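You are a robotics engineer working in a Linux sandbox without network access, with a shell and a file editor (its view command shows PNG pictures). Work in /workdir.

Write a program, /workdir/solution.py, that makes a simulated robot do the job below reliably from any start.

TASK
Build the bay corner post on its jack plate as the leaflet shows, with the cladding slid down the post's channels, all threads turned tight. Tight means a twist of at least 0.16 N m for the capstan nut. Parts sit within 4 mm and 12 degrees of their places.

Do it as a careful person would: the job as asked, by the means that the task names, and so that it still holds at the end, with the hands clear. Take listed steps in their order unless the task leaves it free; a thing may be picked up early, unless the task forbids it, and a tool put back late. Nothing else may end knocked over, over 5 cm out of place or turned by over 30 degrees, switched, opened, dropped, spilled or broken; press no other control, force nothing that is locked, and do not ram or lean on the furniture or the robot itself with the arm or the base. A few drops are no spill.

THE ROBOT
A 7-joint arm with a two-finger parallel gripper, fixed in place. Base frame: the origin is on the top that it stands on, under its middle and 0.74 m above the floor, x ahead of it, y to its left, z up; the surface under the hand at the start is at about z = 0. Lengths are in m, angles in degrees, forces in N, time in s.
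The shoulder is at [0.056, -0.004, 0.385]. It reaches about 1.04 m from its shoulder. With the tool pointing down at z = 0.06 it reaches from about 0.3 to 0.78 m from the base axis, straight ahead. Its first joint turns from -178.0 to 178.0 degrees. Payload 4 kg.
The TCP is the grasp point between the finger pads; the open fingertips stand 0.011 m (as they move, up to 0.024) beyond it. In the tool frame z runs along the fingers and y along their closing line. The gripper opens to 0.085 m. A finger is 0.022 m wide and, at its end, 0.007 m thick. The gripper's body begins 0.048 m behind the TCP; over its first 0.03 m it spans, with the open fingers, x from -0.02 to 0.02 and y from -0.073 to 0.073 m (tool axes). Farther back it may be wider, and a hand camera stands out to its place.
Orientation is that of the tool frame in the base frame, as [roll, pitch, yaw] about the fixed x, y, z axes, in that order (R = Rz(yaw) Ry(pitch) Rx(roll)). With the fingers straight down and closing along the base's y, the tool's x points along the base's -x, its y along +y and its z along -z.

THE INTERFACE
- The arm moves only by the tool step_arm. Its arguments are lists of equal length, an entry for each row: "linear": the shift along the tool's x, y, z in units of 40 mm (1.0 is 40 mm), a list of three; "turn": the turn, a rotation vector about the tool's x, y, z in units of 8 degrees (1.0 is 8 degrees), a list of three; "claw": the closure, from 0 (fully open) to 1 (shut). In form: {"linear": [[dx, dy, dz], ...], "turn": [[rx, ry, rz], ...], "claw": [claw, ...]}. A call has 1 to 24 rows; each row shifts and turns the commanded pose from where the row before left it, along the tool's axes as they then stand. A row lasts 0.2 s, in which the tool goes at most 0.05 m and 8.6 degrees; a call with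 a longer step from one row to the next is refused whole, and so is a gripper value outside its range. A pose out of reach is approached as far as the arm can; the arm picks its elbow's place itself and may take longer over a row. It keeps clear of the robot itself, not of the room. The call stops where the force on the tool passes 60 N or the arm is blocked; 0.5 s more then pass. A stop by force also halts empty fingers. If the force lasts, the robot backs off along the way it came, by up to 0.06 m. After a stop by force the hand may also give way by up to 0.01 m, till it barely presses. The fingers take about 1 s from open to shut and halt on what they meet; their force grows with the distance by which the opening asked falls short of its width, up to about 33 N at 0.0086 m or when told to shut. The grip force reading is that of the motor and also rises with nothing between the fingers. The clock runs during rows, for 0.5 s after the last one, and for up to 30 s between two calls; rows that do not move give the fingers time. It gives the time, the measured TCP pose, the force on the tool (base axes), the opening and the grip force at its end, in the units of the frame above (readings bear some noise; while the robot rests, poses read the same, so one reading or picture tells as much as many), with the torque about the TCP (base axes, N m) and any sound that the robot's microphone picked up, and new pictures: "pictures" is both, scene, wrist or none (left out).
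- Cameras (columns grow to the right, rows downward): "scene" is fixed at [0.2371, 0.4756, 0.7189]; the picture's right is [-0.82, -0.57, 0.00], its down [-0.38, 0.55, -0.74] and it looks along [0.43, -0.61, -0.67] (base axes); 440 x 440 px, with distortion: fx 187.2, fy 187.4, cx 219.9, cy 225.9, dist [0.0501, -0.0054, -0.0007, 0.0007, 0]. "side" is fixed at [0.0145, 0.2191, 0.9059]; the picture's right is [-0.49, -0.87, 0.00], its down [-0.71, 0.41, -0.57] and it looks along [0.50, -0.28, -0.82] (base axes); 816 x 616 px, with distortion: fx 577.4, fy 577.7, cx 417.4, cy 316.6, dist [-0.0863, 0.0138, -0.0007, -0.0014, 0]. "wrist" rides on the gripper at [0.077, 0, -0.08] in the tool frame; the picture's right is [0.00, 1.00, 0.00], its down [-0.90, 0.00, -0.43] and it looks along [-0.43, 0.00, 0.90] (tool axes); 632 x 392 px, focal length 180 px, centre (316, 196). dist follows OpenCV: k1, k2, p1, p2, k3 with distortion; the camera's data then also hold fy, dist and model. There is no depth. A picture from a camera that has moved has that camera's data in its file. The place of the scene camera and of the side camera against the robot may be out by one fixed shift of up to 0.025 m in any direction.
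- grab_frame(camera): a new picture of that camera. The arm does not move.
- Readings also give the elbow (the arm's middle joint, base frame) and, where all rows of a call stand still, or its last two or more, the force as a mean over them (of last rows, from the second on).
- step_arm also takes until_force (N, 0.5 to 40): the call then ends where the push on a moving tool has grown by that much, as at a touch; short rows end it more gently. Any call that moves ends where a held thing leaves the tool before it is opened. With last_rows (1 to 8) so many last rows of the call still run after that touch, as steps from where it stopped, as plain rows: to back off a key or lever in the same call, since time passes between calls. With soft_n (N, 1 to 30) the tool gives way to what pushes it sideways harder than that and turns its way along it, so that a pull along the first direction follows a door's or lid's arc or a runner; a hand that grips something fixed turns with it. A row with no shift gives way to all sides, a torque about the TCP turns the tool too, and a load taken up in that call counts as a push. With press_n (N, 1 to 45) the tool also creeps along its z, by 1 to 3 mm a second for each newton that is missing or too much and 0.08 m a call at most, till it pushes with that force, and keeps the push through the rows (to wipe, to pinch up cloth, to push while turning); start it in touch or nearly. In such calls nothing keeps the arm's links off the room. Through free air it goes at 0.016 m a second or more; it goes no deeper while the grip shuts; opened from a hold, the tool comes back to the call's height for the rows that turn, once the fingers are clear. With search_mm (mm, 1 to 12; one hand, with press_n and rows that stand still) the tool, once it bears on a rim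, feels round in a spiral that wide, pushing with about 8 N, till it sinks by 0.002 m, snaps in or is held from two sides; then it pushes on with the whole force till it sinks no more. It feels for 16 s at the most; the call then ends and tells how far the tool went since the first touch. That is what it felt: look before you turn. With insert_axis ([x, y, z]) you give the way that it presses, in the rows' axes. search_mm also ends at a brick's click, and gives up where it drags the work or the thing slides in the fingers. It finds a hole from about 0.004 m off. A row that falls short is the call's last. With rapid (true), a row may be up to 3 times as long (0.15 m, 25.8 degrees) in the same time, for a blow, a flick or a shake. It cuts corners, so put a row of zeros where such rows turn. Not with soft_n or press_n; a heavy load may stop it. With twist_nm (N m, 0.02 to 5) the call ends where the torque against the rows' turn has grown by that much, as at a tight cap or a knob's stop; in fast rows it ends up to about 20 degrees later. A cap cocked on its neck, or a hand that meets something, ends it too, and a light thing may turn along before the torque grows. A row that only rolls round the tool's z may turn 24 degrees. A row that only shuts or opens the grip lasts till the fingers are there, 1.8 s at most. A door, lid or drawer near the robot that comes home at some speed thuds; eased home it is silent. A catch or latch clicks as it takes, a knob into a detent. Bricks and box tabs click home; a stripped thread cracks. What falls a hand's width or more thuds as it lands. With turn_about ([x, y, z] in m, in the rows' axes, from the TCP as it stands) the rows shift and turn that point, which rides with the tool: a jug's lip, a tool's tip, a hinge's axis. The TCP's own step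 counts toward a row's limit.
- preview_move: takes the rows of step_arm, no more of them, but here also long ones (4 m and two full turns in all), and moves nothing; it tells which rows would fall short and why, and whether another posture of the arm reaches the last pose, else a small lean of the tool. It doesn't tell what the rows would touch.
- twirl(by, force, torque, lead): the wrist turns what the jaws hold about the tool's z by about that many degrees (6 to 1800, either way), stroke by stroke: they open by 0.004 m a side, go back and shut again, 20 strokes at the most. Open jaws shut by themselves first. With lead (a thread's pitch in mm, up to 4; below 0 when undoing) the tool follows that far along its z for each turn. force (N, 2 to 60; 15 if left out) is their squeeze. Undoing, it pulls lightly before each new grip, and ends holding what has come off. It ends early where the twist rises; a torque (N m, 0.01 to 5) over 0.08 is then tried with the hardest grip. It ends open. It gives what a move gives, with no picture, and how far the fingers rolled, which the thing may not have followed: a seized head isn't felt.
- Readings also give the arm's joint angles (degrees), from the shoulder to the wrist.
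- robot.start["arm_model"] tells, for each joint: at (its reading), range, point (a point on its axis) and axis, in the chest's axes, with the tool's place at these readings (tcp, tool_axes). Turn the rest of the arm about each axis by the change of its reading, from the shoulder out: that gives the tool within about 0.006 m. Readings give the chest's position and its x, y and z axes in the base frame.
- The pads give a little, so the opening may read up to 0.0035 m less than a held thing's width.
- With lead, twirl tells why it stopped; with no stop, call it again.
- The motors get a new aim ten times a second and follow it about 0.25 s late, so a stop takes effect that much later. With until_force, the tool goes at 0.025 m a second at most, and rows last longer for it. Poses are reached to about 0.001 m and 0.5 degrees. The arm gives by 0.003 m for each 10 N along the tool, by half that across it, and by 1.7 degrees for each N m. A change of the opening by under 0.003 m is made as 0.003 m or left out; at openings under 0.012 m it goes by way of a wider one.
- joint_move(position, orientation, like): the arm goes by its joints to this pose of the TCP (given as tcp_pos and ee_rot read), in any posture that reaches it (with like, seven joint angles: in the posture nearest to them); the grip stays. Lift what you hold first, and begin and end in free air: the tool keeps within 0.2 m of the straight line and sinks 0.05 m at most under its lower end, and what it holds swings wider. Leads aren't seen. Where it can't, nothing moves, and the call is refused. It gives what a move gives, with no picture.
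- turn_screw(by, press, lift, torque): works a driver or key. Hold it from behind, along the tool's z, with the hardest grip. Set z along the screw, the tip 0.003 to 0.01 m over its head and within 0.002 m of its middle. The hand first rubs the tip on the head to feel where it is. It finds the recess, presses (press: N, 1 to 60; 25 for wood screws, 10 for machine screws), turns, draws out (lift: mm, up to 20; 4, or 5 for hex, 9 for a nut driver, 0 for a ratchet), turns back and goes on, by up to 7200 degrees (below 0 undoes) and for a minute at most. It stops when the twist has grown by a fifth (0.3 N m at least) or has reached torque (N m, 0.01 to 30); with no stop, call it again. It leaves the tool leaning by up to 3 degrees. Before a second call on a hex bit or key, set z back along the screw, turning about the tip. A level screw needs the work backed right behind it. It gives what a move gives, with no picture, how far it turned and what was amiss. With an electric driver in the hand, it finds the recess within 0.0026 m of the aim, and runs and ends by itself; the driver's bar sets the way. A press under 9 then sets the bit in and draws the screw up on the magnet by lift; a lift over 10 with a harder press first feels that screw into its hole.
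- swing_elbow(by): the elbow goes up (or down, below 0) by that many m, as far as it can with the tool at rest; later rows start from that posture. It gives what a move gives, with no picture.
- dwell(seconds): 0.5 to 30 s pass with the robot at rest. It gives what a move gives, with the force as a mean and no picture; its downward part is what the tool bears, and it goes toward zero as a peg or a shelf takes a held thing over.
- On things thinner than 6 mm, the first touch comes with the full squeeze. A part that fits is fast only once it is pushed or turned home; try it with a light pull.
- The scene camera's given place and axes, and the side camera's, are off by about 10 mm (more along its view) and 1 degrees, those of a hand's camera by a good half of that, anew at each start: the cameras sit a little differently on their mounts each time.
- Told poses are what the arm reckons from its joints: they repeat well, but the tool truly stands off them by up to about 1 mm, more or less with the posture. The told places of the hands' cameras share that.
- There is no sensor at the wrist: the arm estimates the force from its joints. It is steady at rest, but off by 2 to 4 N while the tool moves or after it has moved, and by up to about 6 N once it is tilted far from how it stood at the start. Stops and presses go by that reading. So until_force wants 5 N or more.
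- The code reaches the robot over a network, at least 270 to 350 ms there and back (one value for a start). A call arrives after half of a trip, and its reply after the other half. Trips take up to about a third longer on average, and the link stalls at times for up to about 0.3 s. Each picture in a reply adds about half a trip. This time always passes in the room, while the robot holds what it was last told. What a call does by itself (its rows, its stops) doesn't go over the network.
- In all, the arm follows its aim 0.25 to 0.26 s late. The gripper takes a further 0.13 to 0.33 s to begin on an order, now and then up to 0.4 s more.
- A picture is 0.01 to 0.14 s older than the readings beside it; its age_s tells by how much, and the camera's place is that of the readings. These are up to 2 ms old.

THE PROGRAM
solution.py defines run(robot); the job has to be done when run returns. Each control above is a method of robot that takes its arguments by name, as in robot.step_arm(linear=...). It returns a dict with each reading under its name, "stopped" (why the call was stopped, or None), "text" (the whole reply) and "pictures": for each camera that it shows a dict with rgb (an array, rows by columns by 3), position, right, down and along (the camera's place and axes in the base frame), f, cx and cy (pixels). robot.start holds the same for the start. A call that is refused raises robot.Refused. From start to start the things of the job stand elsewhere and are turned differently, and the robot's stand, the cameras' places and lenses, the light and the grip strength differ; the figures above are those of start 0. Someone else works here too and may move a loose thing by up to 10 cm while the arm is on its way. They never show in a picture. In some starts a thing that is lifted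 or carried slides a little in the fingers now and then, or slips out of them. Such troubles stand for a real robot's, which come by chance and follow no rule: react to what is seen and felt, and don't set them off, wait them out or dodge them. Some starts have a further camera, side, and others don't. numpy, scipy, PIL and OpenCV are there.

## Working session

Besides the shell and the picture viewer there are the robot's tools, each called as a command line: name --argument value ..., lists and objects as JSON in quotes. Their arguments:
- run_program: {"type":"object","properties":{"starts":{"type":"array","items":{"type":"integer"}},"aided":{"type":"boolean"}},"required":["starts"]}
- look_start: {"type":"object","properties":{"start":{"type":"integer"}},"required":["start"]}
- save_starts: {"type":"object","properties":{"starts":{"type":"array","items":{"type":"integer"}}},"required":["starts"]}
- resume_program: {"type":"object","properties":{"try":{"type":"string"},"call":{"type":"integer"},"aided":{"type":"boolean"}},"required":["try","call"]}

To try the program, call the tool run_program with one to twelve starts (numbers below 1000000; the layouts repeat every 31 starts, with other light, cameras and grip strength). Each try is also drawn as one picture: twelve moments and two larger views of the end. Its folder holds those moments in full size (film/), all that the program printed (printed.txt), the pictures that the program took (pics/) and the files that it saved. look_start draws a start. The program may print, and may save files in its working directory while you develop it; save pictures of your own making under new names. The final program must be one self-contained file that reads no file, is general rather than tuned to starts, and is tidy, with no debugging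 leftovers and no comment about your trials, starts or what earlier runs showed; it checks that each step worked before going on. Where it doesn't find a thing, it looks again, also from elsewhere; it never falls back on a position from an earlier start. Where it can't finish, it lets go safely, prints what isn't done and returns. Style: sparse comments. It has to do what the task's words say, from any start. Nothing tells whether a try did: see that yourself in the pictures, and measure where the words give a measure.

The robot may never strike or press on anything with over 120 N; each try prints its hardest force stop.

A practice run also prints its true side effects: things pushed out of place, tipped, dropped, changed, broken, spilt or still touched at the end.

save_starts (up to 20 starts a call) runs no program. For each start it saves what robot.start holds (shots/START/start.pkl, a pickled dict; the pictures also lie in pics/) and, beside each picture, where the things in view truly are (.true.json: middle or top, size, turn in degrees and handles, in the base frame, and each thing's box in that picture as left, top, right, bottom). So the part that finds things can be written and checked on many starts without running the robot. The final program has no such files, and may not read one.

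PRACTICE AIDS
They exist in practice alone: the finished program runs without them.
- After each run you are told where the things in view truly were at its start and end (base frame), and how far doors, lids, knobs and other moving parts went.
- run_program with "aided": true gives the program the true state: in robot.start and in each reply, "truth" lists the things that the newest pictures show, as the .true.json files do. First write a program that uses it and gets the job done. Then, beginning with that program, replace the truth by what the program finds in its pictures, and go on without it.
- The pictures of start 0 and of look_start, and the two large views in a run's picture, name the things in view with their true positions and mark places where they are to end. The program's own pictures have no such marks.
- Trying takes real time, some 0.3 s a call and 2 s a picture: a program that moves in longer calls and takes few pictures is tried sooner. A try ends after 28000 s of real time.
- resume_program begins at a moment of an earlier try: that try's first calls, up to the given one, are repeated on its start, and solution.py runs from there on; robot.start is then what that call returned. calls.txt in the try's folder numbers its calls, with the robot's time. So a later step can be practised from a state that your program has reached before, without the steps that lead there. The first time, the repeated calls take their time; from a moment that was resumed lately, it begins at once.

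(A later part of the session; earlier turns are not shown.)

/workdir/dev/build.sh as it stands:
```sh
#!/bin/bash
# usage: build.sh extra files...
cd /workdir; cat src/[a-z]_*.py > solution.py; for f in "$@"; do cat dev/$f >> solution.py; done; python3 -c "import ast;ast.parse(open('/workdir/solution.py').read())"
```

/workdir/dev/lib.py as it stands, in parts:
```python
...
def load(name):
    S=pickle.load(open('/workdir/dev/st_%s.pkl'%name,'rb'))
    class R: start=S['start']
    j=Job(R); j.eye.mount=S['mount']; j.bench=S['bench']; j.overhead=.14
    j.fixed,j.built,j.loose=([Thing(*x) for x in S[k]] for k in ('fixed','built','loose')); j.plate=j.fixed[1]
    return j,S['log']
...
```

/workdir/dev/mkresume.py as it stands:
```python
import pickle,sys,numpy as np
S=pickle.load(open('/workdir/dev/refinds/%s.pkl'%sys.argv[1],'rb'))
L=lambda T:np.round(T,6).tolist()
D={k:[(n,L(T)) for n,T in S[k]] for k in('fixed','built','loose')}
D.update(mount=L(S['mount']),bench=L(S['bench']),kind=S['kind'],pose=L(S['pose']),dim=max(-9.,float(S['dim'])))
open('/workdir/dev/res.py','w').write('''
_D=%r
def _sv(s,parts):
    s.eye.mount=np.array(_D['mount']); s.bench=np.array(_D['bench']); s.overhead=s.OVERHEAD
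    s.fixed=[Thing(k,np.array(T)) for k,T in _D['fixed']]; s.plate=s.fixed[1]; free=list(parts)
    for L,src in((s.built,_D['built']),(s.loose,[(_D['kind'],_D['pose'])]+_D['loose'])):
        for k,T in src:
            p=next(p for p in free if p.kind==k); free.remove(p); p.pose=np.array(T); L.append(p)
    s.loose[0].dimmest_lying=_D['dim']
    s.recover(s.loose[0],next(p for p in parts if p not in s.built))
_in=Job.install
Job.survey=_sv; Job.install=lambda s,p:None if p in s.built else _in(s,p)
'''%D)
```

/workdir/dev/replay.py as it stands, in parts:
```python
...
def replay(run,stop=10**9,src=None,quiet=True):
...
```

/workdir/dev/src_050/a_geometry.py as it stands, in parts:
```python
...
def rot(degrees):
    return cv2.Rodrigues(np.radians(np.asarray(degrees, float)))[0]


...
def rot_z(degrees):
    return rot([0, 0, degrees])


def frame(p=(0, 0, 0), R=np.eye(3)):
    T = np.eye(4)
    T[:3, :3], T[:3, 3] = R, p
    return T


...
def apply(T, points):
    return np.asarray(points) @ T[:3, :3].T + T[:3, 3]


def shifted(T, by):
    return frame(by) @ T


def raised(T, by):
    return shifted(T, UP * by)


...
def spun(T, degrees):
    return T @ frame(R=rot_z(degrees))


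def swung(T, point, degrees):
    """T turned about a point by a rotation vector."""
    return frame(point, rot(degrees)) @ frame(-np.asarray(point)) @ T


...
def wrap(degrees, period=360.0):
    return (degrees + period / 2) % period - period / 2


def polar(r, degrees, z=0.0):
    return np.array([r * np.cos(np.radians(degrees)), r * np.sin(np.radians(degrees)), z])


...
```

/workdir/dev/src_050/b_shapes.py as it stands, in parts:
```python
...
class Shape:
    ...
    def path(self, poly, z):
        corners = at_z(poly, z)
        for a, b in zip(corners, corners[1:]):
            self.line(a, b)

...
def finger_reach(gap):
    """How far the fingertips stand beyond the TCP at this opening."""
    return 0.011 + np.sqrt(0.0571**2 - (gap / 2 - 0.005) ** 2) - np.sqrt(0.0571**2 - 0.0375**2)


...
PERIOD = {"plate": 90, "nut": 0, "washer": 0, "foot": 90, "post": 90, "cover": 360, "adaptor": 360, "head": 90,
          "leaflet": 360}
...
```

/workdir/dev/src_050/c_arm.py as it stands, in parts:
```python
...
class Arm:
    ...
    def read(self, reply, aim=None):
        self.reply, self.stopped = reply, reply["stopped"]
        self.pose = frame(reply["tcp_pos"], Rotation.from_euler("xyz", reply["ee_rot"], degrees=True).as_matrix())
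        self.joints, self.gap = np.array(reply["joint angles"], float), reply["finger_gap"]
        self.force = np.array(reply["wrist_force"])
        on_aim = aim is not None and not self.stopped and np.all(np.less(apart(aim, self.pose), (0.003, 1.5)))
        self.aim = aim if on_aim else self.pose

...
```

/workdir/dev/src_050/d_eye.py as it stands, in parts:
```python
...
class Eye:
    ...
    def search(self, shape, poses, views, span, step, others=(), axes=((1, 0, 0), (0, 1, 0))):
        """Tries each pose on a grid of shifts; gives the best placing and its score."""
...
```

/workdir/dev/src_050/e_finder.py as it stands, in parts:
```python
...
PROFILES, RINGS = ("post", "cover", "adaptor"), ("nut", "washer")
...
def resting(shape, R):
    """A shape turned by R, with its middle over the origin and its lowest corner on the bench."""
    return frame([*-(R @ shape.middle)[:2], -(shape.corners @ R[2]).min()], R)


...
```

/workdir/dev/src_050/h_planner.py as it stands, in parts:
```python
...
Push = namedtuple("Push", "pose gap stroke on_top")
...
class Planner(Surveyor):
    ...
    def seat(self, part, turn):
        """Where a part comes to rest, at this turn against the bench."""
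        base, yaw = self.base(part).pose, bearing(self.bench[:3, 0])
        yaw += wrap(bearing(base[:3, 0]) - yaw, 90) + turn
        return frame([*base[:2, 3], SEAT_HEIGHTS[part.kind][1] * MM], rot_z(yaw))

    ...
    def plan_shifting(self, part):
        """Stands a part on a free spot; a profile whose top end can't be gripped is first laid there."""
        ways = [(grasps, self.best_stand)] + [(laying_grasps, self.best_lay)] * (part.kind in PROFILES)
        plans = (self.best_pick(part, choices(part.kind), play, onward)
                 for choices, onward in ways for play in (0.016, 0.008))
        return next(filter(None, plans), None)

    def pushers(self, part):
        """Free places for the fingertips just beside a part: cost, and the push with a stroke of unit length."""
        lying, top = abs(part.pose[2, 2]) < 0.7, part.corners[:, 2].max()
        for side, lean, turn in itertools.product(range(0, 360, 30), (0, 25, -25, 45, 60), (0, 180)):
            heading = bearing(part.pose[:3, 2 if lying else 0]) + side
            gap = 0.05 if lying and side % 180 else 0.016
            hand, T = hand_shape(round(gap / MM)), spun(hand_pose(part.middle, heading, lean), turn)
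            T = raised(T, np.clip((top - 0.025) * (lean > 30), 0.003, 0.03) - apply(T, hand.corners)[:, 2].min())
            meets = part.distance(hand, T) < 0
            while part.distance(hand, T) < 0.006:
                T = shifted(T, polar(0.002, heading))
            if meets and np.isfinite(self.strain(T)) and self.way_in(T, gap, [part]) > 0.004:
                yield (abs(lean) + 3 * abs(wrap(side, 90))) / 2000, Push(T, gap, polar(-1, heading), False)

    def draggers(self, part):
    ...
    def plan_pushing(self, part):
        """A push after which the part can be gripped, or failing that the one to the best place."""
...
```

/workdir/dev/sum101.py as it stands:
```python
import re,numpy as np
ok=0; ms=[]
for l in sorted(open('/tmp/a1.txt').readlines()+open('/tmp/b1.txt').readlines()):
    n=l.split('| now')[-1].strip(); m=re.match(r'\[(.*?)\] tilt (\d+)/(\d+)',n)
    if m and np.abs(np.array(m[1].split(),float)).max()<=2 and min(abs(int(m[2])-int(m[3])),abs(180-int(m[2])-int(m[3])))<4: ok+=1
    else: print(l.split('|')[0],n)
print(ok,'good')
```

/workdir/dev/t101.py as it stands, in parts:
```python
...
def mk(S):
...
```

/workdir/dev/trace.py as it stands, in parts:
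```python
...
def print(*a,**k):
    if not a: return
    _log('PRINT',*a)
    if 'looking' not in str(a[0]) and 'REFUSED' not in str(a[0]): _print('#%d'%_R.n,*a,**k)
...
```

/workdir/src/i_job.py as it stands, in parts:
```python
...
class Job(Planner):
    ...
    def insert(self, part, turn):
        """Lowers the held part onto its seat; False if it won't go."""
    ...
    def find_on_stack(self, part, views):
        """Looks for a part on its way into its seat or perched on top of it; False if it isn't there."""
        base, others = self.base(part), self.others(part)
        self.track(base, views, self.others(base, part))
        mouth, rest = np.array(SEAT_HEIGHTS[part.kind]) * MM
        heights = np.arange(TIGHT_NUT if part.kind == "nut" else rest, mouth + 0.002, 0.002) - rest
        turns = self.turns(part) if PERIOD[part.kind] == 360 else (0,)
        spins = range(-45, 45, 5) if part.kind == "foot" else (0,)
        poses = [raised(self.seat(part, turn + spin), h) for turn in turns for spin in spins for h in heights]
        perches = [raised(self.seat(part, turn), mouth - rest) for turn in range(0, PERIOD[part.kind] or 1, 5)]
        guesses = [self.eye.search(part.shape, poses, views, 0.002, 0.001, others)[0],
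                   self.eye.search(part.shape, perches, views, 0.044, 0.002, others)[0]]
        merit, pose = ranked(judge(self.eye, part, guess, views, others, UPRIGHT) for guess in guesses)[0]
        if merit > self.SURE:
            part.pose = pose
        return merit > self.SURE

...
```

```bash
cd /workdir; python3 - <<'E'
def sub(f,a,b):
    s=open('src/'+f).read(); assert s.count(a)==1,(f,a,s.count(a)); open('src/'+f,'w').write(s.replace(a,b))
sub('i_job.py','''        perches = [raised(self.seat(part, turn), mouth - rest) for turn in range(0, PERIOD[part.kind] or 1, 5)]
        guesses = [self.eye.search(part.shape, poses, views, 0.002, 0.001, others)[0],
                   self.eye.search(part.shape, perches, views, 0.044, 0.002, others)[0]]
''','''        guesses = [self.eye.search(part.shape, poses, views, 0.002, 0.001, others)[0]]
        if part.kind not in PROFILES:
            perches = [raised(self.seat(part, turn), mouth - rest) for turn in range(0, PERIOD[part.kind] or 1, 5)]
            guesses.append(self.eye.search(part.shape, perches, views, 0.044, 0.002, others)[0])
''')
E
grep "RAISED" runs/050_start16/dbg.txt | tail -2 | cut -c1-100;  grep -B3 "PRINT the head slipped" runs/050_start16/dbg.txt | cut -c1-80; grep "RAISED" runs/050_start29/dbg.txt | tail -2 | cut -c1-100; sed -n 728,736p runs/050_start16/calls.txt | tr '\n' ';'; python3 dev/mkresume.py 050_start16_745; dev/build.sh dbg.py trace.py res.py
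```

```text
#631 stand RAISED Lost('the adaptor was not set down upright')
#836 refind RAISED Trouble('not found: head')
#715 plan_seating head lean 10 w 33 play 16 goal 90
#725 pick head t 2252 z 50.0 F [-1.0, -2.0, 2.7] gap 34.7 stop 
CHAOS head travel [ 29.08   9.84 197.3 ] tilt [  7.62 -15.62] yaw 82.03
PRINT the head slipped out of the fingers; looking for it
#348 stand RAISED Lost('the cover slipped out of the fingers')
#477 refind RAISED Trouble('not found: cover')
728 2258.5 s step_arm;729 2260.1 s step_arm;730 2261.6 s step_arm;731 2262.8 s step_arm;732 2264.7 s step_arm;733 2266.3 s step_arm;734 2268.4 s step_arm;735 2270.1 s step_arm;736 2276.3 s joint_move;
```

resume_program --try "050_start16" --call 734 --aided true

```text
start 16: the program ran to its end; ended at 2351 s after 41 calls; force stops 0; side effects: bay cover was dropped, not set down; bay foot was dropped, not set down; bay adaptor0 was dropped, not set down; picture: runs/051_start16/film.png
truly, at the start (base frame, m): thrust washer middle [0.567, 0.149, 0.004], turned 171.0 degrees; post foot middle [0.495, 0.291, 0.015], turned 60.0 degrees; corner post middle [0.728, 0.107, 0.055], turned 176.0 degrees; frame adaptor middle [0.501, -0.122, 0.055], turned -92.0 degrees; frame adaptor middle [0.44, -0.247, 0.055], turned 20.0 degrees; corner cover middle [0.689, 0.002, 0.055], turned 97.0 degrees; post head middle [0.328, -0.021, 0.02], turned -173.0 degrees; capstan nut middle [0.616, 0.108, 0.009], turned 50.0 degrees; leaflet middle [0.717, -0.209, 0.133], turned -136.0 degrees; jack plate middle [0.502, 0.064, 0.03], turned -135.0 degrees
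truly, at the end (base frame, m): thrust washer middle [0.503, 0.064, 0.036], turned 173.0 degrees; post foot middle [0.502, 0.064, 0.055], turned 44.0 degrees; corner post middle [0.503, 0.064, 0.101], turned 134.0 degrees; frame adaptor middle [0.479, 0.042, 0.101], turned -136.0 degrees; frame adaptor middle [0.524, 0.041, 0.101], turned -46.0 degrees; corner cover middle [0.503, 0.071, 0.101], turned 44.0 degrees; post head middle [0.504, 0.064, 0.158], turned -136.0 degrees; capstan nut middle [0.502, 0.064, 0.023], turned -100.0 degrees; jack plate middle [0.502, 0.064, 0.03], turned -135.0 degrees; leaflet middle [0.717, -0.209, 0.133], turned -136.0 degrees
#39 The post is built.
```

```bash
cd /workdir; cut -c1-140 runs/051_start16/dbg.txt | grep -v -E " fit | grip " | head -12; python3 dev/mkresume.py 050_start29_360; dev/build.sh dbg.py trace.py res.py
```

```text
#13 find_on_stack head True m0.71 [ 34.42  13.44 156.17] tilt [ 2.22 -0.23] yaw 9.05 ERR [-0.6 -0.1  0. ] tilt 2/2
#13 plan_seating head lean 0 w 33 play 16 goal 0
#26 pick head t 2332 z 205.5 F [-1.4, -2.4, 0.7] gap 34.7 stop 
#36 lower   8 t 2345 z 187.9 F [-1.7, -2.4, 6.1] gap 34.7 stop  part z 137.0
#36 insert head True [ -0.11   1.04 136.96] tilt [-0.07 -0.08] yaw -1.19
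#39 look_back head [ -0.01  -0.31 135.89] tilt [-0.06  0.61] yaw -1.61 ERR [-2.3  0.3 -2.3] tilt 1/0
PRINT The post is built.
```

resume_program --try "050_start29" --call 348 --aided true

```text
start 29: the program ran to its end; ended at 1646 s after 222 calls; force stops 0; side effects: bay washer was dropped, not set down; bay cover was dropped, not set down; bay nut was dropped, not set down; picture: runs/052_start29/film.png
truly, at the start (base frame, m): thrust washer middle [0.649, -0.226, 0.004], turned 125.0 degrees; post foot middle [0.179, 0.115, 0.015], turned -70.0 degrees; corner post middle [0.305, 0.241, 0.055], turned 4.0 degrees; frame adaptor middle [0.602, 0.053, 0.055], turned 132.0 degrees; frame adaptor middle [0.716, -0.04, 0.055], turned -139.0 degrees; corner cover middle [0.463, 0.157, 0.055], turned 23.0 degrees; post head middle [0.497, -0.082, 0.02], turned -85.0 degrees; capstan nut middle [0.617, -0.141, 0.009], turned -56.0 degrees
truly, at the end (base frame, m): thrust washer middle [0.36, 0.079, 0.036], turned 84.0 degrees; post foot middle [0.36, 0.078, 0.055], turned -134.0 degrees; corner post middle [0.359, 0.078, 0.101], turned 46.0 degrees; frame adaptor middle [0.381, 0.102, 0.101], turned 46.0 degrees; frame adaptor middle [0.382, 0.056, 0.101], turned -44.0 degrees; corner cover middle [0.351, 0.078, 0.101], turned 136.0 degrees; post head middle [0.359, 0.079, 0.158], turned -44.0 degrees; capstan nut middle [0.361, 0.078, 0.023], turned -44.0 degrees; jack plate middle [0.361, 0.078, 0.03], turned -45.0 degrees; leaflet middle [0.607, 0.329, 0.133], turned -42.0 degrees
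#220 The post is built.
```

```bash
cd /workdir; dev/build.sh; awk 'length>120' solution.py; wc -l solution.py; grep -n "#" solution.py | grep -v -- "-----" | cut -c1-150; grep -n -E "open\(|pickle|truth|import " solution.py | cut -c1-80; cat dev/check.py | head -5; export OMP_NUM_THREADS=1 OPENBLAS_NUM_THREADS=1; (python3 dev/t101.py 0 050_ > /tmp/a1.txt 2>&1 & python3 dev/t101.py 1 050_ > /tmp/b1.txt 2>&1; wait); python3 dev/sum101.py
```

```text
1932 solution.py
695:        # The unknowns: the mount (6), the plate's place and turn (3), and the arm's own error in each view (6).
723:# How far a part may tip when it falls over, and towards which heading in its own frame.
726:# Logarithms of red over green, blue over green and brightness, against the bench's: lowest and highest.
731:# Heights of what a fallen part may have landed on: the bench or the plate, and other parts.
733:# How freely a pose is fitted: the spread of its six coordinates, and the reach in pixels of each round.
867:        # A fallen part turns a broad face to the light; the washer on its rim turns both away.
1126:    # Until the camera is calibrated, things may seem this much higher or lower than they are.
1138:        # Lying rib up, an adaptor has the edges of one leg of the cover; only its lighter colour tells them apart.
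1323:# The pose is the tool's in the part's frame; the last stretch of the way in, slide, runs along the fingers.
1328:# In mm: the height of the grasp, how far up the pads it lies, and the lowest place for the fingertips.
1331:# x, y, heading, width, and how far the pads may reach past (x, y) along the heading.
1340:# In mm: the height at which a part meets what it goes onto, and that at which it comes to rest.
6:import itertools
7:from collections import namedtuple
8:from contextlib import suppress
9:from functools import lru_cache
11:import cv2
12:import numpy as np
13:from scipy.ndimage import gaussian_filter
14:from scipy.spatial import ConvexHull, KDTree
15:from scipy.spatial.transform import Rotation
"check.py PREFIX: end-state verdict from each run's truth"
import glob,sys,re,os
for d in sorted(glob.glob('/workdir/runs/%s_*'%sys.argv[1])): print(d,[f for f in os.listdir(d)]); break
Still running in the background as job /tmp/bash_jobs.1000/dabaf6fb6b70 (pid 32200).
```

```bash
tail -14 /tmp/bash_jobs.1000/dabaf6fb6b70/stdout | cut -c1-150 | grep -v import; cd /workdir; rm -rf dev/src_053; cp -r src dev/src_053; cp solution.py dev/solution_053_clean.py
```

```text
"check.py PREFIX: end-state verdict from each run's truth"
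for d in sorted(glob.glob('/workdir/runs/%s_*'%sys.argv[1])): print(d,[f for f in os.listdir(d)]); break
050 10_179 washer  at [580. -17.   4.] tilt 0 [0.64] 9s
050 13_101 nut  at [180.  55.   7.] tilt 0 [0.7] 1s
050 16_745 head  none [] 24s
050 20_442 adaptor  [-0. -0. -5.] tilt 90/94 [0.7] 12s
61 good
```

run_program --starts '[336,337,338,339,340,341,342,343,344,345,346,347]'

```text
start 336: the program ran to its end; ended at 640 s after 247 calls; force stops 0; side effects: none; picture: runs/053_start336/film.png
truly, at the start (base frame, m): thrust washer middle [0.462, 0.473, 0.004], turned 70.0 degrees; post foot middle [0.132, 0.316, 0.015], turned 63.0 degrees; corner post middle [0.364, 0.182, 0.055], turned 108.0 degrees; frame adaptor middle [0.657, 0.334, 0.055], turned -125.0 degrees; frame adaptor middle [0.588, 0.229, 0.055], turned -165.0 degrees; corner cover middle [0.335, 0.455, 0.055], turned -31.0 degrees; post head middle [0.801, 0.347, 0.02], turned 154.0 degrees; capstan nut middle [0.519, 0.341, 0.009], turned -89.0 degrees
truly, at the end (base frame, m): thrust washer middle [0.4, 0.31, 0.036], turned 67.0 degrees; post foot middle [0.399, 0.31, 0.055], turned 0.0 degrees; corner post middle [0.4, 0.31, 0.101], turned 90.0 degrees; frame adaptor middle [0.4, 0.342, 0.101], turned 90.0 degrees; frame adaptor middle [0.432, 0.31, 0.101], turned 0.0 degrees; corner cover middle [0.395, 0.304, 0.101], turned -180.0 degrees; post head middle [0.4, 0.31, 0.158], turned -180.0 degrees; capstan nut middle [0.4, 0.31, 0.023], turned -90.0 degrees; jack plate middle [0.4, 0.31, 0.03], turned -1.0 degrees; leaflet middle [0.417, 0.641, 0.133], turned -6.0 degrees
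The post is built.

start 337: the program ran to its end; ended at 795 s after 282 calls; force stops 0; side effects: none; picture: runs/053_start337/film.png
truly, at the start (base frame, m): thrust washer middle [0.426, 0.3, 0.004], turned 47.0 degrees; post foot middle [0.234, 0.277, 0.015], turned -103.0 degrees; corner post middle [0.318, 0.015, 0.055], turned 52.0 degrees; frame adaptor middle [0.514, 0.507, 0.055], turned 166.0 degrees; frame adaptor middle [0.619, 0.221, 0.055], turned 103.0 degrees; corner cover middle [0.194, 0.162, 0.055], turned 48.0 degrees; post head middle [0.605, 0.604, 0.02], turned -143.0 degrees; capstan nut middle [0.303, 0.107, 0.009], turned -56.0 degrees; leaflet middle [0.172, 0.505, 0.133], turned 38.0 degrees; jack plate middle [0.346, 0.219, 0.03], turned 45.0 degrees
truly, at the end (base frame, m): thrust washer middle [0.347, 0.22, 0.036], turned 47.0 degrees; post foot middle [0.347, 0.219, 0.055], turned -135.0 degrees; corner post middle [0.347, 0.22, 0.101], turned 135.0 degrees; frame adaptor middle [0.324, 0.242, 0.101], turned 136.0 degrees; frame adaptor middle [0.369, 0.243, 0.101], turned 45.0 degrees; corner cover middle [0.347, 0.212, 0.101], turned -134.0 degrees; post head middle [0.347, 0.22, 0.158], turned 136.0 degrees; capstan nut middle [0.346, 0.219, 0.023], turned -87.0 degrees; jack plate middle [0.346, 0.219, 0.03], turned 44.0 degrees; leaflet middle [0.172, 0.505, 0.133], turned 38.0 degrees
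the head has moved; looking for it
The post is built.

start 338: the program ran to its end; ended at 1043 s after 367 calls; force stops 0; side effects: none; picture: runs/053_start338/film.png
truly, at the start (base frame, m): thrust washer middle [0.444, 0.203, 0.004], turned -84.0 degrees; post foot middle [0.388, 0.473, 0.015], turned -130.0 degrees; corner post middle [0.108, 0.307, 0.055], turned 159.0 degrees; frame adaptor middle [0.596, 0.378, 0.055], turned 122.0 degrees; frame adaptor middle [0.719, 0.491, 0.055], turned 50.0 degrees; corner cover middle [0.16, 0.434, 0.055], turned -174.0 degrees; post head middle [0.72, 0.264, 0.02], turned 13.0 degrees; capstan nut middle [0.512, 0.365, 0.009], turned 85.0 degrees; jack plate middle [0.4, 0.31, 0.03], turned 0.0 degrees
truly, at the end (base frame, m): thrust washer middle [0.401, 0.31, 0.036], turned -112.0 degrees; post foot middle [0.4, 0.311, 0.055], turned 180.0 degrees; corner post middle [0.4, 0.311, 0.101], turned 90.0 degrees; frame adaptor middle [0.431, 0.31, 0.101], turned 0.0 degrees; frame adaptor middle [0.4, 0.343, 0.101], turned 90.0 degrees; corner cover middle [0.394, 0.306, 0.101], turned 180.0 degrees; post head middle [0.4, 0.31, 0.158], turned 0.0 degrees; capstan nut middle [0.4, 0.31, 0.023], turned 85.0 degrees; jack plate middle [0.4, 0.31, 0.03], turned -1.0 degrees; leaflet middle [0.361, 0.655, 0.133], turned 3.0 degrees
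the washer slipped out of the fingers; looking for it
the adaptor slipped out of the fingers; looking for it
the adaptor slipped out of the fingers; looking for it
the adaptor slipped out of the fingers; looking for it
The post is built.

start 339: the program ran to its end; ended at 1155 s after 304 calls; force stops 0; side effects: none; picture: runs/053_start339/film.png
truly, at the start (base frame, m): thrust washer middle [0.649, -0.226, 0.004], turned 125.0 degrees; post foot middle [0.179, 0.115, 0.015], turned -70.0 degrees; corner post middle [0.305, 0.241, 0.055], turned 4.0 degrees; frame adaptor middle [0.602, 0.053, 0.055], turned 132.0 degrees; frame adaptor middle [0.716, -0.04, 0.055], turned -139.0 degrees; corner cover middle [0.463, 0.157, 0.055], turned 23.0 degrees; post head middle [0.497, -0.082, 0.02], turned -85.0 degrees; capstan nut middle [0.617, -0.141, 0.009], turned -56.0 degrees; leaflet middle [0.607, 0.329, 0.133], turned -42.0 degrees; jack plate middle [0.361, 0.078, 0.03], turned -45.0 degrees
truly, at the end (base frame, m): thrust washer middle [0.361, 0.077, 0.036], turned -40.0 degrees; post foot middle [0.36, 0.077, 0.055], turned -45.0 degrees; corner post middle [0.135, 0.145, 0.027], turned 7.0 degrees; frame adaptor middle [0.602, 0.053, 0.055], turned 132.0 degrees; frame adaptor middle [0.716, -0.04, 0.055], turned -139.0 degrees; corner cover middle [0.463, 0.157, 0.055], turned 23.0 degrees; post head middle [0.497, -0.082, 0.02], turned -85.0 degrees; capstan nut middle [0.361, 0.078, 0.023], turned 43.0 degrees; jack plate middle [0.361, 0.078, 0.03], turned -46.0 degrees
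the nut has moved; looking for it
the nut slipped out of the fingers; looking for it
the nut slipped out of the fingers; looking for it
the washer slipped out of the fingers; looking for it
the post slipped out of the fingers; looking for it
the post cannot be gripped as it seems to lie; looking for it
the post cannot be gripped as it seems to lie; looking for it
Stopped: the post cannot be gripped. Not fitted: post, cover, adaptor, adaptor, head

start 340: the program ran to its end; ended at 651 s after 225 calls; force stops 0; side effects: none; picture: runs/053_start340/film.png
truly, at the start (base frame, m): thrust washer middle [0.465, 0.37, 0.004], turned -92.0 degrees; post foot middle [0.129, 0.307, 0.015], turned 90.0 degrees; corner post middle [0.163, 0.425, 0.055], turned 132.0 degrees; frame adaptor middle [0.57, 0.416, 0.055], turned 73.0 degrees; frame adaptor middle [0.534, 0.304, 0.055], turned 1.0 degrees; corner cover middle [-0.02, 0.268, 0.055], turned 172.0 degrees; post head middle [0.738, 0.298, 0.02], turned -2.0 degrees; capstan nut middle [0.33, 0.485, 0.009], turned 107.0 degrees; jack plate middle [0.3, 0.31, 0.03], turned 0.0 degrees
truly, at the end (base frame, m): thrust washer middle [0.3, 0.31, 0.036], turned -32.0 degrees; post foot middle [0.3, 0.31, 0.055], turned 179.0 degrees; corner post middle [0.3, 0.31, 0.101], turned 179.0 degrees; frame adaptor middle [0.3, 0.341, 0.101], turned 89.0 degrees; frame adaptor middle [0.332, 0.309, 0.101], turned -1.0 degrees; corner cover middle [0.294, 0.304, 0.101], turned 179.0 degrees; post head middle [0.3, 0.311, 0.158], turned -1.0 degrees; capstan nut middle [0.3, 0.31, 0.023], turned 104.0 degrees; jack plate middle [0.3, 0.31, 0.03], turned -1.0 degrees; leaflet middle [0.199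, 0.655, 0.133], turned 6.0 degrees
The post is built.

start 341: the program ran to its end; ended at 711 s after 250 calls; force stops 0; side effects: none; picture: runs/053_start341/film.png
truly, at the start (base frame, m): thrust washer middle [0.58, -0.137, 0.004], turned 87.0 degrees; post foot middle [0.387, 0.071, 0.015], turned -31.0 degrees; corner post middle [0.42, 0.185, 0.055], turned 130.0 degrees; frame adaptor middle [0.584, 0.059, 0.055], turned 53.0 degrees; frame adaptor middle [0.672, -0.426, 0.055], turned -35.0 degrees; corner cover middle [0.222, 0.182, 0.055], turned -127.0 degrees; post head middle [0.629, -0.285, 0.02], turned 28.0 degrees; capstan nut middle [0.381, -0.214, 0.009], turned 77.0 degrees; jack plate middle [0.502, -0.064, 0.03], turned -45.0 degrees; leaflet middle [0.672, 0.235, 0.133], turned -48.0 degrees
truly, at the end (base frame, m): thrust washer middle [0.503, -0.064, 0.036], turned 112.0 degrees; post foot middle [0.502, -0.064, 0.055], turned -134.0 degrees; corner post middle [0.503, -0.063, 0.101], turned 46.0 degrees; frame adaptor middle [0.525, -0.04, 0.101], turned 46.0 degrees; frame adaptor middle [0.526, -0.085, 0.101], turned -45.0 degrees; corner cover middle [0.496, -0.063, 0.101], turned 136.0 degrees; post head middle [0.503, -0.064, 0.158], turned 45.0 degrees; capstan nut middle [0.502, -0.064, 0.023], turned 104.0 degrees; jack plate middle [0.502, -0.064, 0.03], turned -46.0 degrees; leaflet middle [0.672, 0.235, 0.133], turned -48.0 degrees
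the foot has moved; looking for it
The post is built.

start 342: the program ran to its end; ended at 622 s after 226 calls; force stops 0; side effects: none; picture: runs/053_start342/film.png
truly, at the start (base frame, m): thrust washer middle [0.573, 0.363, 0.004], turned -162.0 degrees; post foot middle [0.39, 0.351, 0.015], turned -125.0 degrees; corner post middle [0.378, 0.087, 0.055], turned -164.0 degrees; frame adaptor middle [0.528, 0.255, 0.055], turned 134.0 degrees; frame adaptor middle [0.556, 0.636, 0.055], turned 39.0 degrees; corner cover middle [0.251, 0.118, 0.055], turned -177.0 degrees; post head middle [0.669, 0.324, 0.02], turned 176.0 degrees; capstan nut middle [0.517, 0.427, 0.009], turned 175.0 degrees; leaflet middle [0.225, 0.503, 0.133], turned 48.0 degrees; jack plate middle [0.417, 0.219, 0.03], turned 45.0 degrees
truly, at the end (base frame, m): thrust washer middle [0.416, 0.219, 0.036], turned -163.0 degrees; post foot middle [0.417, 0.219, 0.055], turned -136.0 degrees; corner post middle [0.416, 0.218, 0.101], turned -136.0 degrees; frame adaptor middle [0.439, 0.24, 0.101], turned 44.0 degrees; frame adaptor middle [0.393, 0.241, 0.101], turned 134.0 degrees; corner cover middle [0.416, 0.21, 0.101], turned -135.0 degrees; post head middle [0.417, 0.218, 0.158], turned -136.0 degrees; capstan nut middle [0.417, 0.219, 0.023], turned 173.0 degrees; jack plate middle [0.417, 0.219, 0.03], turned 44.0 degrees; leaflet middle [0.225, 0.503, 0.133], turned 48.0 degrees
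The post is built.

start 343: the program ran to its end; ended at 941 s after 342 calls; force stops 0; side effects: none; picture: runs/053_start343/film.png
truly, at the start (base frame, m): thrust washer middle [0.602, -0.11, 0.004], turned 166.0 degrees; post foot middle [0.36, 0.062, 0.015], turned 45.0 degrees; corner post middle [0.438, 0.213, 0.055], turned 8.0 degrees; frame adaptor middle [0.548, 0.112, 0.055], turned 32.0 degrees; frame adaptor middle [0.471, -0.192, 0.055], turned 58.0 degrees; corner cover middle [0.332, 0.234, 0.055], turned 43.0 degrees; post head middle [0.697, -0.315, 0.02], turned 52.0 degrees; capstan nut middle [0.892, -0.166, 0.009], turned 91.0 degrees; jack plate middle [0.502, -0.064, 0.03], turned -45.0 degrees; leaflet middle [0.729, 0.151, 0.133], turned -42.0 degrees
truly, at the end (base frame, m): thrust washer middle [0.502, -0.064, 0.036], turned -157.0 degrees; post foot middle [0.502, -0.064, 0.055], turned -45.0 degrees; corner post middle [0.502, -0.063, 0.101], turned -45.0 degrees; frame adaptor middle [0.524, -0.04, 0.101], turned 45.0 degrees; frame adaptor middle [0.525, -0.086, 0.101], turned -45.0 degrees; corner cover middle [0.495, -0.063, 0.101], turned 135.0 degrees; post head middle [0.503, -0.064, 0.158], turned 45.0 degrees; capstan nut middle [0.502, -0.064, 0.023], turned 52.0 degrees; jack plate middle [0.502, -0.064, 0.03], turned -46.0 degrees; leaflet middle [0.729, 0.151, 0.133], turned -42.0 degrees
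the nut slipped out of the fingers; looking for it
the washer slipped out of the fingers; looking for it
the foot slipped out of the fingers; looking for it
The post is built.

start 344: the program ran to its end; ended at 778 s after 256 calls; force stops 0; side effects: none; picture: runs/053_start344/film.png
truly, at the start (base frame, m): thrust washer middle [0.38, 0.066, 0.004], turned -4.0 degrees; post foot middle [0.381, 0.335, 0.015], turned 79.0 degrees; corner post middle [0.374, 0.594, 0.055], turned -83.0 degrees; frame adaptor middle [0.453, 0.081, 0.055], turned -93.0 degrees; frame adaptor middle [0.447, -0.129, 0.055], turned -121.0 degrees; corner cover middle [0.125, 0.424, 0.055], turned -79.0 degrees; post head middle [0.327, -0.127, 0.02], turned 92.0 degrees; capstan nut middle [0.175, -0.092, 0.009], turned 28.0 degrees; leaflet middle [0.625, 0.22, 0.133], turned -88.0 degrees; jack plate middle [0.31, 0.2, 0.03], turned -90.0 degrees
truly, at the end (base frame, m): thrust washer middle [0.31, 0.2, 0.036], turned 142.0 degrees; post foot middle [0.31, 0.2, 0.055], turned 0.0 degrees; corner post middle [0.309, 0.199, 0.101], turned 180.0 degrees; frame adaptor middle [0.308, 0.168, 0.101], turned -90.0 degrees; frame adaptor middle [0.34, 0.199, 0.101], turned 0.0 degrees; corner cover middle [0.304, 0.204, 0.101], turned 90.0 degrees; post head middle [0.308, 0.198, 0.158], turned 180.0 degrees; capstan nut middle [0.31, 0.2, 0.023], turned -45.0 degrees; jack plate middle [0.31, 0.2, 0.03], turned -91.0 degrees; leaflet middle [0.625, 0.22, 0.133], turned -88.0 degrees
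The post is built.

start 345: the program ran to its end; ended at 639 s after 226 calls; force stops 0; side effects: none; picture: runs/053_start345/film.png
truly, at the start (base frame, m): thrust washer middle [0.441, 0.23, 0.004], turned -21.0 degrees; post foot middle [0.616, -0.039, 0.015], turned 23.0 degrees; corner post middle [0.76, 0.23, 0.055], turned -127.0 degrees; frame adaptor middle [0.539, -0.133, 0.055], turned 76.0 degrees; frame adaptor middle [0.462, -0.039, 0.055], turned 3.0 degrees; corner cover middle [0.704, 0.133, 0.055], turned -43.0 degrees; post head middle [0.301, -0.043, 0.02], turned -175.0 degrees; capstan nut middle [0.587, 0.205, 0.009], turned -120.0 degrees; jack plate middle [0.537, 0.099, 0.03], turned -135.0 degrees
truly, at the end (base frame, m): thrust washer middle [0.538, 0.1, 0.036], turned -51.0 degrees; post foot middle [0.538, 0.099, 0.055], turned 45.0 degrees; corner post middle [0.538, 0.098, 0.101], turned -135.0 degrees; frame adaptor middle [0.515, 0.076, 0.101], turned -135.0 degrees; frame adaptor middle [0.561, 0.075, 0.101], turned -45.0 degrees; corner cover middle [0.538, 0.106, 0.101], turned 45.0 degrees; post head middle [0.538, 0.098, 0.158], turned -135.0 degrees; capstan nut middle [0.537, 0.099, 0.023], turned -149.0 degrees; jack plate middle [0.537, 0.099, 0.03], turned -135.0 degrees; leaflet middle [0.795, -0.109, 0.133], turned -136.0 degrees
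The post is built.

start 346: the program ran to its end; ended at 901 s after 329 calls; force stops 0; side effects: none; picture: runs/053_start346/film.png
truly, at the start (base frame, m): thrust washer middle [0.594, -0.141, 0.004], turned -136.0 degrees; post foot middle [0.391, -0.131, 0.015], turned 170.0 degrees; corner post middle [0.436, 0.217, 0.055], turned 74.0 degrees; frame adaptor middle [0.733, -0.073, 0.055], turned -87.0 degrees; frame adaptor middle [0.632, -0.2, 0.055], turned -94.0 degrees; corner cover middle [0.579, 0.033, 0.055], turned 81.0 degrees; post head middle [0.629, -0.388, 0.02], turned 38.0 degrees; capstan nut middle [0.814, -0.151, 0.009], turned -163.0 degrees; jack plate middle [0.502, -0.064, 0.03], turned -45.0 degrees
truly, at the end (base frame, m): thrust washer middle [0.502, -0.064, 0.036], turned -45.0 degrees; post foot middle [0.502, -0.063, 0.055], turned 135.0 degrees; corner post middle [0.502, -0.064, 0.101], turned -45.0 degrees; frame adaptor middle [0.524, -0.041, 0.101], turned 45.0 degrees; frame adaptor middle [0.525, -0.086, 0.101], turned -45.0 degrees; corner cover middle [0.495, -0.064, 0.101], turned 135.0 degrees; post head middle [0.503, -0.064, 0.158], turned 135.0 degrees; capstan nut middle [0.502, -0.064, 0.023], turned -165.0 degrees; jack plate middle [0.502, -0.064, 0.03], turned -46.0 degrees; leaflet middle [0.767, 0.113, 0.133], turned -45.0 degrees
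the nut slipped out of the fingers; looking for it
the nut slipped out of the fingers; looking for it
the head slipped out of the fingers; looking for it
The post is built.

start 347: the program ran to its end; ended at 688 s after 248 calls; force stops 0; side effects: none; picture: runs/053_start347/film.png
truly, at the start (base frame, m): thrust washer middle [0.607, 0.15, 0.004], turned -47.0 degrees; post foot middle [0.72, 0.486, 0.015], turned -129.0 degrees; corner post middle [0.694, 0.214, 0.055], turned -167.0 degrees; frame adaptor middle [0.489, 0.023, 0.055], turned 133.0 degrees; frame adaptor middle [0.485, -0.126, 0.055], turned -116.0 degrees; corner cover middle [0.839, 0.398, 0.055], turned -41.0 degrees; post head middle [0.38, 0.029, 0.02], turned -55.0 degrees; capstan nut middle [0.504, 0.123, 0.009], turned 108.0 degrees; leaflet middle [0.777, 0.029, 0.133], turned -134.0 degrees; jack plate middle [0.537, 0.241, 0.03], turned -135.0 degrees
truly, at the end (base frame, m): thrust washer middle [0.538, 0.241, 0.036], turned -16.0 degrees; post foot middle [0.537, 0.24, 0.055], turned -135.0 degrees; corner post middle [0.537, 0.24, 0.101], turned -135.0 degrees; frame adaptor middle [0.515, 0.217, 0.101], turned -135.0 degrees; frame adaptor middle [0.56, 0.217, 0.101], turned -45.0 degrees; corner cover middle [0.537, 0.248, 0.101], turned 46.0 degrees; post head middle [0.538, 0.24, 0.158], turned -45.0 degrees; capstan nut middle [0.537, 0.241, 0.023], turned 107.0 degrees; jack plate middle [0.537, 0.241, 0.03], turned -136.0 degrees; leaflet middle [0.777, 0.029, 0.133], turned -134.0 degrees
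The post is built.
```

```bash
cd /workdir; ls runs/053_start339/pics | tail -12 | tr '\n' ' '; python3 - <<'E'
import cv2,glob,numpy as np
fs=sorted(glob.glob('/workdir/runs/053_start339/pics/*wrist.png'))[-4:]
ims=[cv2.resize(cv2.imread(f),None,fx=.66,fy=.66,interpolation=cv2.INTER_AREA) for f in fs]
cv2.imwrite('v.jpg',np.vstack([np.hstack(ims[:2]),np.hstack(ims[2:])]))
a=cv2.imread('/workdir/runs/053_start338/film.png'); print(a.shape)
h=a.shape[0]; b=a[int(h*.55):]; k=1000/b.shape[1]; cv2.imwrite('v2.jpg',cv2.resize(b,None,fx=k,fy=k,interpolation=cv2.INTER_AREA))
E
```

```text
325_wrist.json 325_wrist.png 329_wrist.json 329_wrist.png 334_wrist.json 334_wrist.png 336_wrist.json 336_wrist.png 338_wrist.json 338_wrist.png 342_wrist.json 342_wrist.png (1000, 1280, 3)
```

View /workdir/v.jpg

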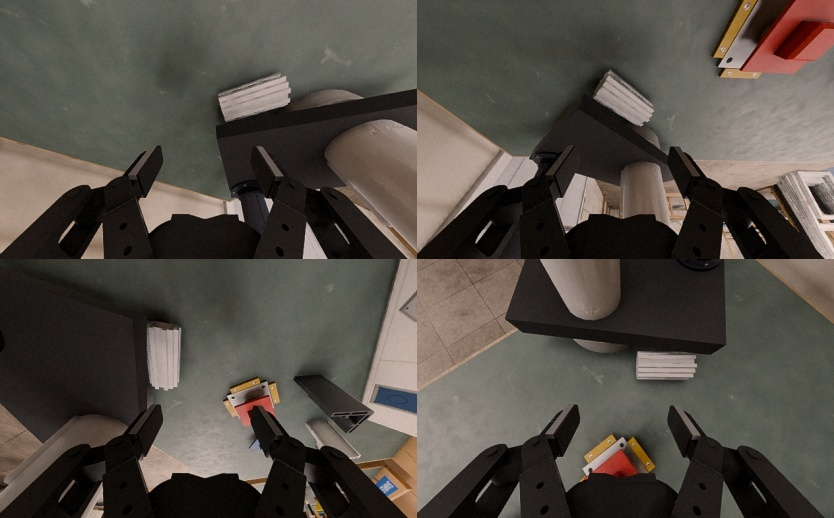

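View /workdir/v2.jpg

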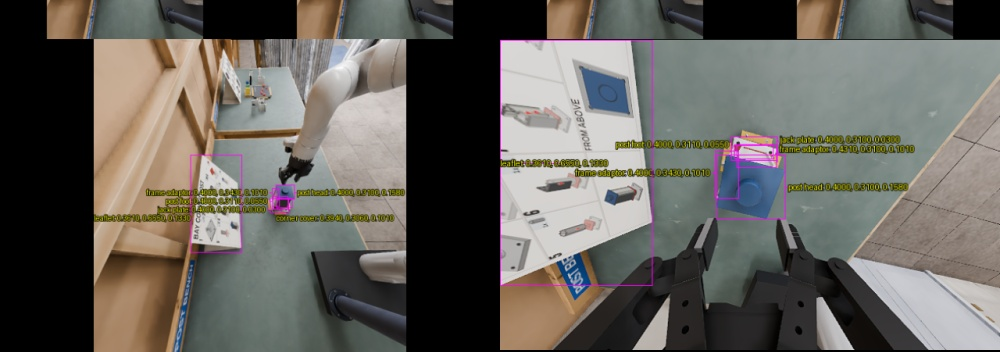

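```bash
cd /workdir; python3 - <<'E'
def sub(f,a,b):
    s=open('src/'+f).read(); assert s.count(a)==1,(f,a,s.count(a)); open('src/'+f,'w').write(s.replace(a,b))
sub('h_planner.py','''        for side, lean, turn in itertools.product(range(0, 360, 30), (0, 25, -25, 45, 60), (0, 180)):
''','''        leans = ((0, 0), (25, 0), (-25, 0), (45, 0), (60, 0), (0, 35), (0, -35), (0, 50), (0, -50))
        for side, (lean, roll), turn in itertools.product(range(0, 360, 30), leans, (0, 180)):
''')
sub('h_planner.py','''            T = raised(T, np.clip((top - 0.025) * (lean > 30)''','''            T = swung(spun(T, 90 * bool(roll)), apply(T, [0, 0, finger_reach(gap)]), polar(roll, heading))
            T = raised(T, np.clip((top - 0.025) * (lean > 30)''')
sub('h_planner.py','''                yield (abs(lean) + 3 * abs(wrap(side, 90))) / 2000, Push(T, gap, polar(-1, heading), False)
''','''                cost = (abs(lean) + 4 * abs(roll) + 3 * abs(wrap(side, 90))) / 2000
                yield cost, Push(T, gap, polar(-1, heading), False)
''')
E
cat > dev/t107.py <<'E'
__name__='x'; exec(open('/workdir/dev/t101.py').read())
S=pickle.load(open('/workdir/dev/refinds/050_start29_360.pkl','rb')); j,p,views=mk(S); j.loose.remove(p)
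post=next(t for t in j.built if t.kind=='post'); j.built.remove(post); j.loose.append(post)
for x,y,yaw in ((.135,.145,97),(.135,.145,90),(.14,.17,90),(.15,.10,100),(.05,.245,0),(.15,-.12,60)):
    post.pose=frame([x,y,0],rot_z(yaw))@resting(post.shape,rot([0,90,0])); t0=time.time(); out=[]
    for n in range(3):
        if j.plan_shifting(post): out.append('GRIP'); break
        r=j.plan_pushing(post)
        if not r: out.append('none'); break
        out.append('push z%s by %s'%(np.round(r.pose[:3,2],1),np.round(r.stroke[:2]*1000))); post.pose=shifted(post.pose,r.stroke)
    print(x,y,yaw,*out,'%.0fs'%(time.time()-t0),flush=True)
E
python3 dev/t107.py
```

```text
0.135 0.145 97 push z[-0.6 -0.1 -0.8] by [-7. 60.] GRIP 25s
0.135 0.145 90 push z[-0.6  0.  -0.8] by [  76. -163.] GRIP 22s
0.14 0.17 90 push z[-0.6  0.  -0.8] by [  0. 180.] GRIP 22s
0.15 0.1 100 push z[-0.5  0.2 -0.8] by [  16. -179.] GRIP 21s
0.05 0.245 0 push z[-0.  -0.6 -0.8] by [163.  76.] GRIP 23s
0.15 -0.12 60 push z[-0.5  0.3 -0.8] by [98. 69.] GRIP 25s
```

```bash
cd /workdir; awk 'length>120' src/*.py; dev/build.sh dbg.py trace.py
```

```text
(no output)
```

run_program --starts '[339]' --aided true

```text
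start 339: the program ran to its end; ended at 752 s after 262 calls; force stops 0; side effects: none; picture: runs/054_start339/film.png
truly, at the start (base frame, m): thrust washer middle [0.649, -0.226, 0.004], turned 125.0 degrees; post foot middle [0.179, 0.115, 0.015], turned -70.0 degrees; corner post middle [0.305, 0.241, 0.055], turned 4.0 degrees; frame adaptor middle [0.602, 0.053, 0.055], turned 132.0 degrees; frame adaptor middle [0.716, -0.04, 0.055], turned -139.0 degrees; corner cover middle [0.463, 0.157, 0.055], turned 23.0 degrees; post head middle [0.497, -0.082, 0.02], turned -85.0 degrees; capstan nut middle [0.617, -0.141, 0.009], turned -56.0 degrees; leaflet middle [0.607, 0.329, 0.133], turned -42.0 degrees; jack plate middle [0.361, 0.078, 0.03], turned -45.0 degrees
truly, at the end (base frame, m): thrust washer middle [0.361, 0.078, 0.036], turned 156.0 degrees; post foot middle [0.36, 0.077, 0.055], turned -45.0 degrees; corner post middle [0.361, 0.077, 0.101], turned 45.0 degrees; frame adaptor middle [0.384, 0.1, 0.101], turned 44.0 degrees; frame adaptor middle [0.383, 0.054, 0.101], turned -45.0 degrees; corner cover middle [0.354, 0.076, 0.101], turned 135.0 degrees; post head middle [0.362, 0.078, 0.158], turned -45.0 degrees; capstan nut middle [0.36, 0.077, 0.023], turned -32.0 degrees; jack plate middle [0.36, 0.077, 0.03], turned -45.0 degrees; leaflet middle [0.607, 0.329, 0.133], turned -42.0 degrees
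#260 The post is built.
```

```bash
cd /workdir; grep -E "PRINT|plan_push|inspect post|lower   15|TOUCH" runs/054_start339/dbg.txt | sed 's/; looking for it//' | cut -c1-160
```

```text
PRINT the nut slipped out of the fingers
PRINT The post is built.
```

```bash
cd /workdir; N=$(grep "look_back foot" runs/054_start339/dbg.txt | tail -1 | cut -d' ' -f1 | tr -d '#'); python3 - <<E
import sys; sys.path.insert(0,'/workdir/dev')
from replay import *
ns,j,log=replay('054_start339',$N)
th=lambda L:[(t.kind,t.pose) for t in L if t.kind!='post']
P=ns['frame']([.16,.15,.1])
pickle.dump(dict(mount=j.eye.mount,bench=j.bench,fixed=th(j.fixed),built=th(j.built),loose=th(j.loose),kind='post',pose=P,dim=-9),open('/workdir/dev/refinds/x339.pkl','wb'))
print([t.kind for t in j.built],[t.kind for t in j.loose])
E
python3 dev/mkresume.py x339; mv dev/refinds/x339.pkl dev/; dev/build.sh dbg.py trace.py res.py; tail -2 runs/053_start339/calls.txt
```

```text
['nut', 'washer', 'foot'] ['head', 'cover', 'post', 'adaptor', 'adaptor']
302 1152.7 s step_arm
303 1154.7 s step_arm
```

resume_program --try "053_start339" --call 303 --aided true

```text
start 339: the program ran to its end; ended at 2146 s after 303 calls; force stops 0; side effects: none; picture: runs/055_start339/film.png
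truly, at the start (base frame, m): thrust washer middle [0.649, -0.226, 0.004], turned 125.0 degrees; post foot middle [0.179, 0.115, 0.015], turned -70.0 degrees; corner post middle [0.305, 0.241, 0.055], turned 4.0 degrees; frame adaptor middle [0.602, 0.053, 0.055], turned 132.0 degrees; frame adaptor middle [0.716, -0.04, 0.055], turned -139.0 degrees; corner cover middle [0.463, 0.157, 0.055], turned 23.0 degrees; post head middle [0.497, -0.082, 0.02], turned -85.0 degrees; capstan nut middle [0.617, -0.141, 0.009], turned -56.0 degrees; leaflet middle [0.607, 0.329, 0.133], turned -42.0 degrees; jack plate middle [0.361, 0.078, 0.03], turned -45.0 degrees
truly, at the end (base frame, m): thrust washer middle [0.361, 0.077, 0.036], turned -40.0 degrees; post foot middle [0.361, 0.077, 0.055], turned -45.0 degrees; corner post middle [0.362, 0.077, 0.101], turned -135.0 degrees; frame adaptor middle [0.385, 0.099, 0.101], turned 45.0 degrees; frame adaptor middle [0.384, 0.054, 0.101], turned -46.0 degrees; corner cover middle [0.354, 0.077, 0.101], turned 134.0 degrees; post head middle [0.362, 0.078, 0.158], turned -45.0 degrees; capstan nut middle [0.361, 0.078, 0.023], turned 43.0 degrees; jack plate middle [0.361, 0.078, 0.03], turned -46.0 degrees; leaflet middle [0.607, 0.329, 0.133], turned -42.0 degrees
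#301 The post is built.
```

```bash
cd /workdir; grep -E "PRINT|plan_push|inspect post|lower   15|TOUCH" runs/055_start339/dbg.txt | sed 's/; looking for it//' | cut -c1-170
```

```text
#21 inspect post 0.58 [-250.1   -78.22   27.13] tilt [ 45.09 -35.35] yaw -105.87 ERR [ 0.7 -0.6  0.3] tilt 90/90
#21 plan_pushing post top False lean 35 gap 16 stroke [-7.23 59.56  0.  ] from [135.68 144.44  27.31] to [128.45 204.    27.31]
#28 lower   15 t 1275 z 30.0 F [1.0, -0.1, -2.3] gap 16.0 stop  None
PRINT the post had to be pushed into the open
#49 inspect post 0.45 [-185.99 -125.4    28.39] tilt [-47.22  32.46] yaw 55.48 ERR [6.  0.4 1.4] tilt 90/90
#49 plan_pushing post top False lean 35 gap 16 stroke [ 45.02 174.28   0.  ] from [131.02 174.42  28.38] to [176.04 348.7   28.38]
#56 lower   15 t 1396 z 29.1 F [-0.1, 0.5, -2.1] gap 15.5 stop  None
PRINT the post had to be pushed into the open
#76 inspect post 0.38 [-316.94  -62.84   33.72] tilt [ 55.15 -15.49] yaw 73.69 ERR [7.6 3.2 7.7] tilt 89/90
#76 plan_pushing post top False lean 35 gap 16 stroke [-13.6  179.49   0.  ] from [119.6  209.22  34.69] to [106.   388.71  34.69]
#82 lower   15 t 1523 z 28.3 F [1.2, -1.2, -1.9] gap 16.0 stop  None
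PRINT the post had to be pushed into the open
#102 inspect post 0.48 [-244.28  -74.02   28.16] tilt [-57.28  -1.54] yaw 91.53 ERR [4.2 3.7 1.2] tilt 90/90
#102 plan_pushing post top False lean 35 gap 16 stroke [-66.13 167.41   0.  ] from [ 96.21 235.71  28.16] to [ 30.08 403.13  28.16]
#108 lower   15 t 1648 z 29.2 F [1.7, -0.7, -2.1] gap 16.0 stop  None
PRINT the post had to be pushed into the open
#128 inspect post 0.69 [-281.53  -69.63   27.94] tilt [-54.04 -19.03] yaw 36.12 ERR [0.3 0.1 0.9] tilt 90/90
#128 plan_pushing post top False lean 0 gap 16 stroke [179.99  -1.82   0.  ] from [ 63.29 251.08  27.93] to [243.28 249.26  27.93]
#134 lower   15 t 1773 z 27.8 F [-0.9, 1.4, -1.1] gap 16.0 stop  None
PRINT the post had to be pushed into the open
#154 inspect post 0.64 [-255.94   -1.71   28.09] tilt [57.05 -5.29] yaw 89.56 ERR [ 1.2 -0.   1.1] tilt 90/90
PRINT The post is built.
```

```bash
cd /workdir; dev/build.sh; awk 'length>120' solution.py; grep -c -E "Spy|_log|pickle|truth" solution.py; rm -rf dev/src_056; cp -r src dev/src_056; cp solution.py dev/solution_056_clean.py
```

```text
0
```

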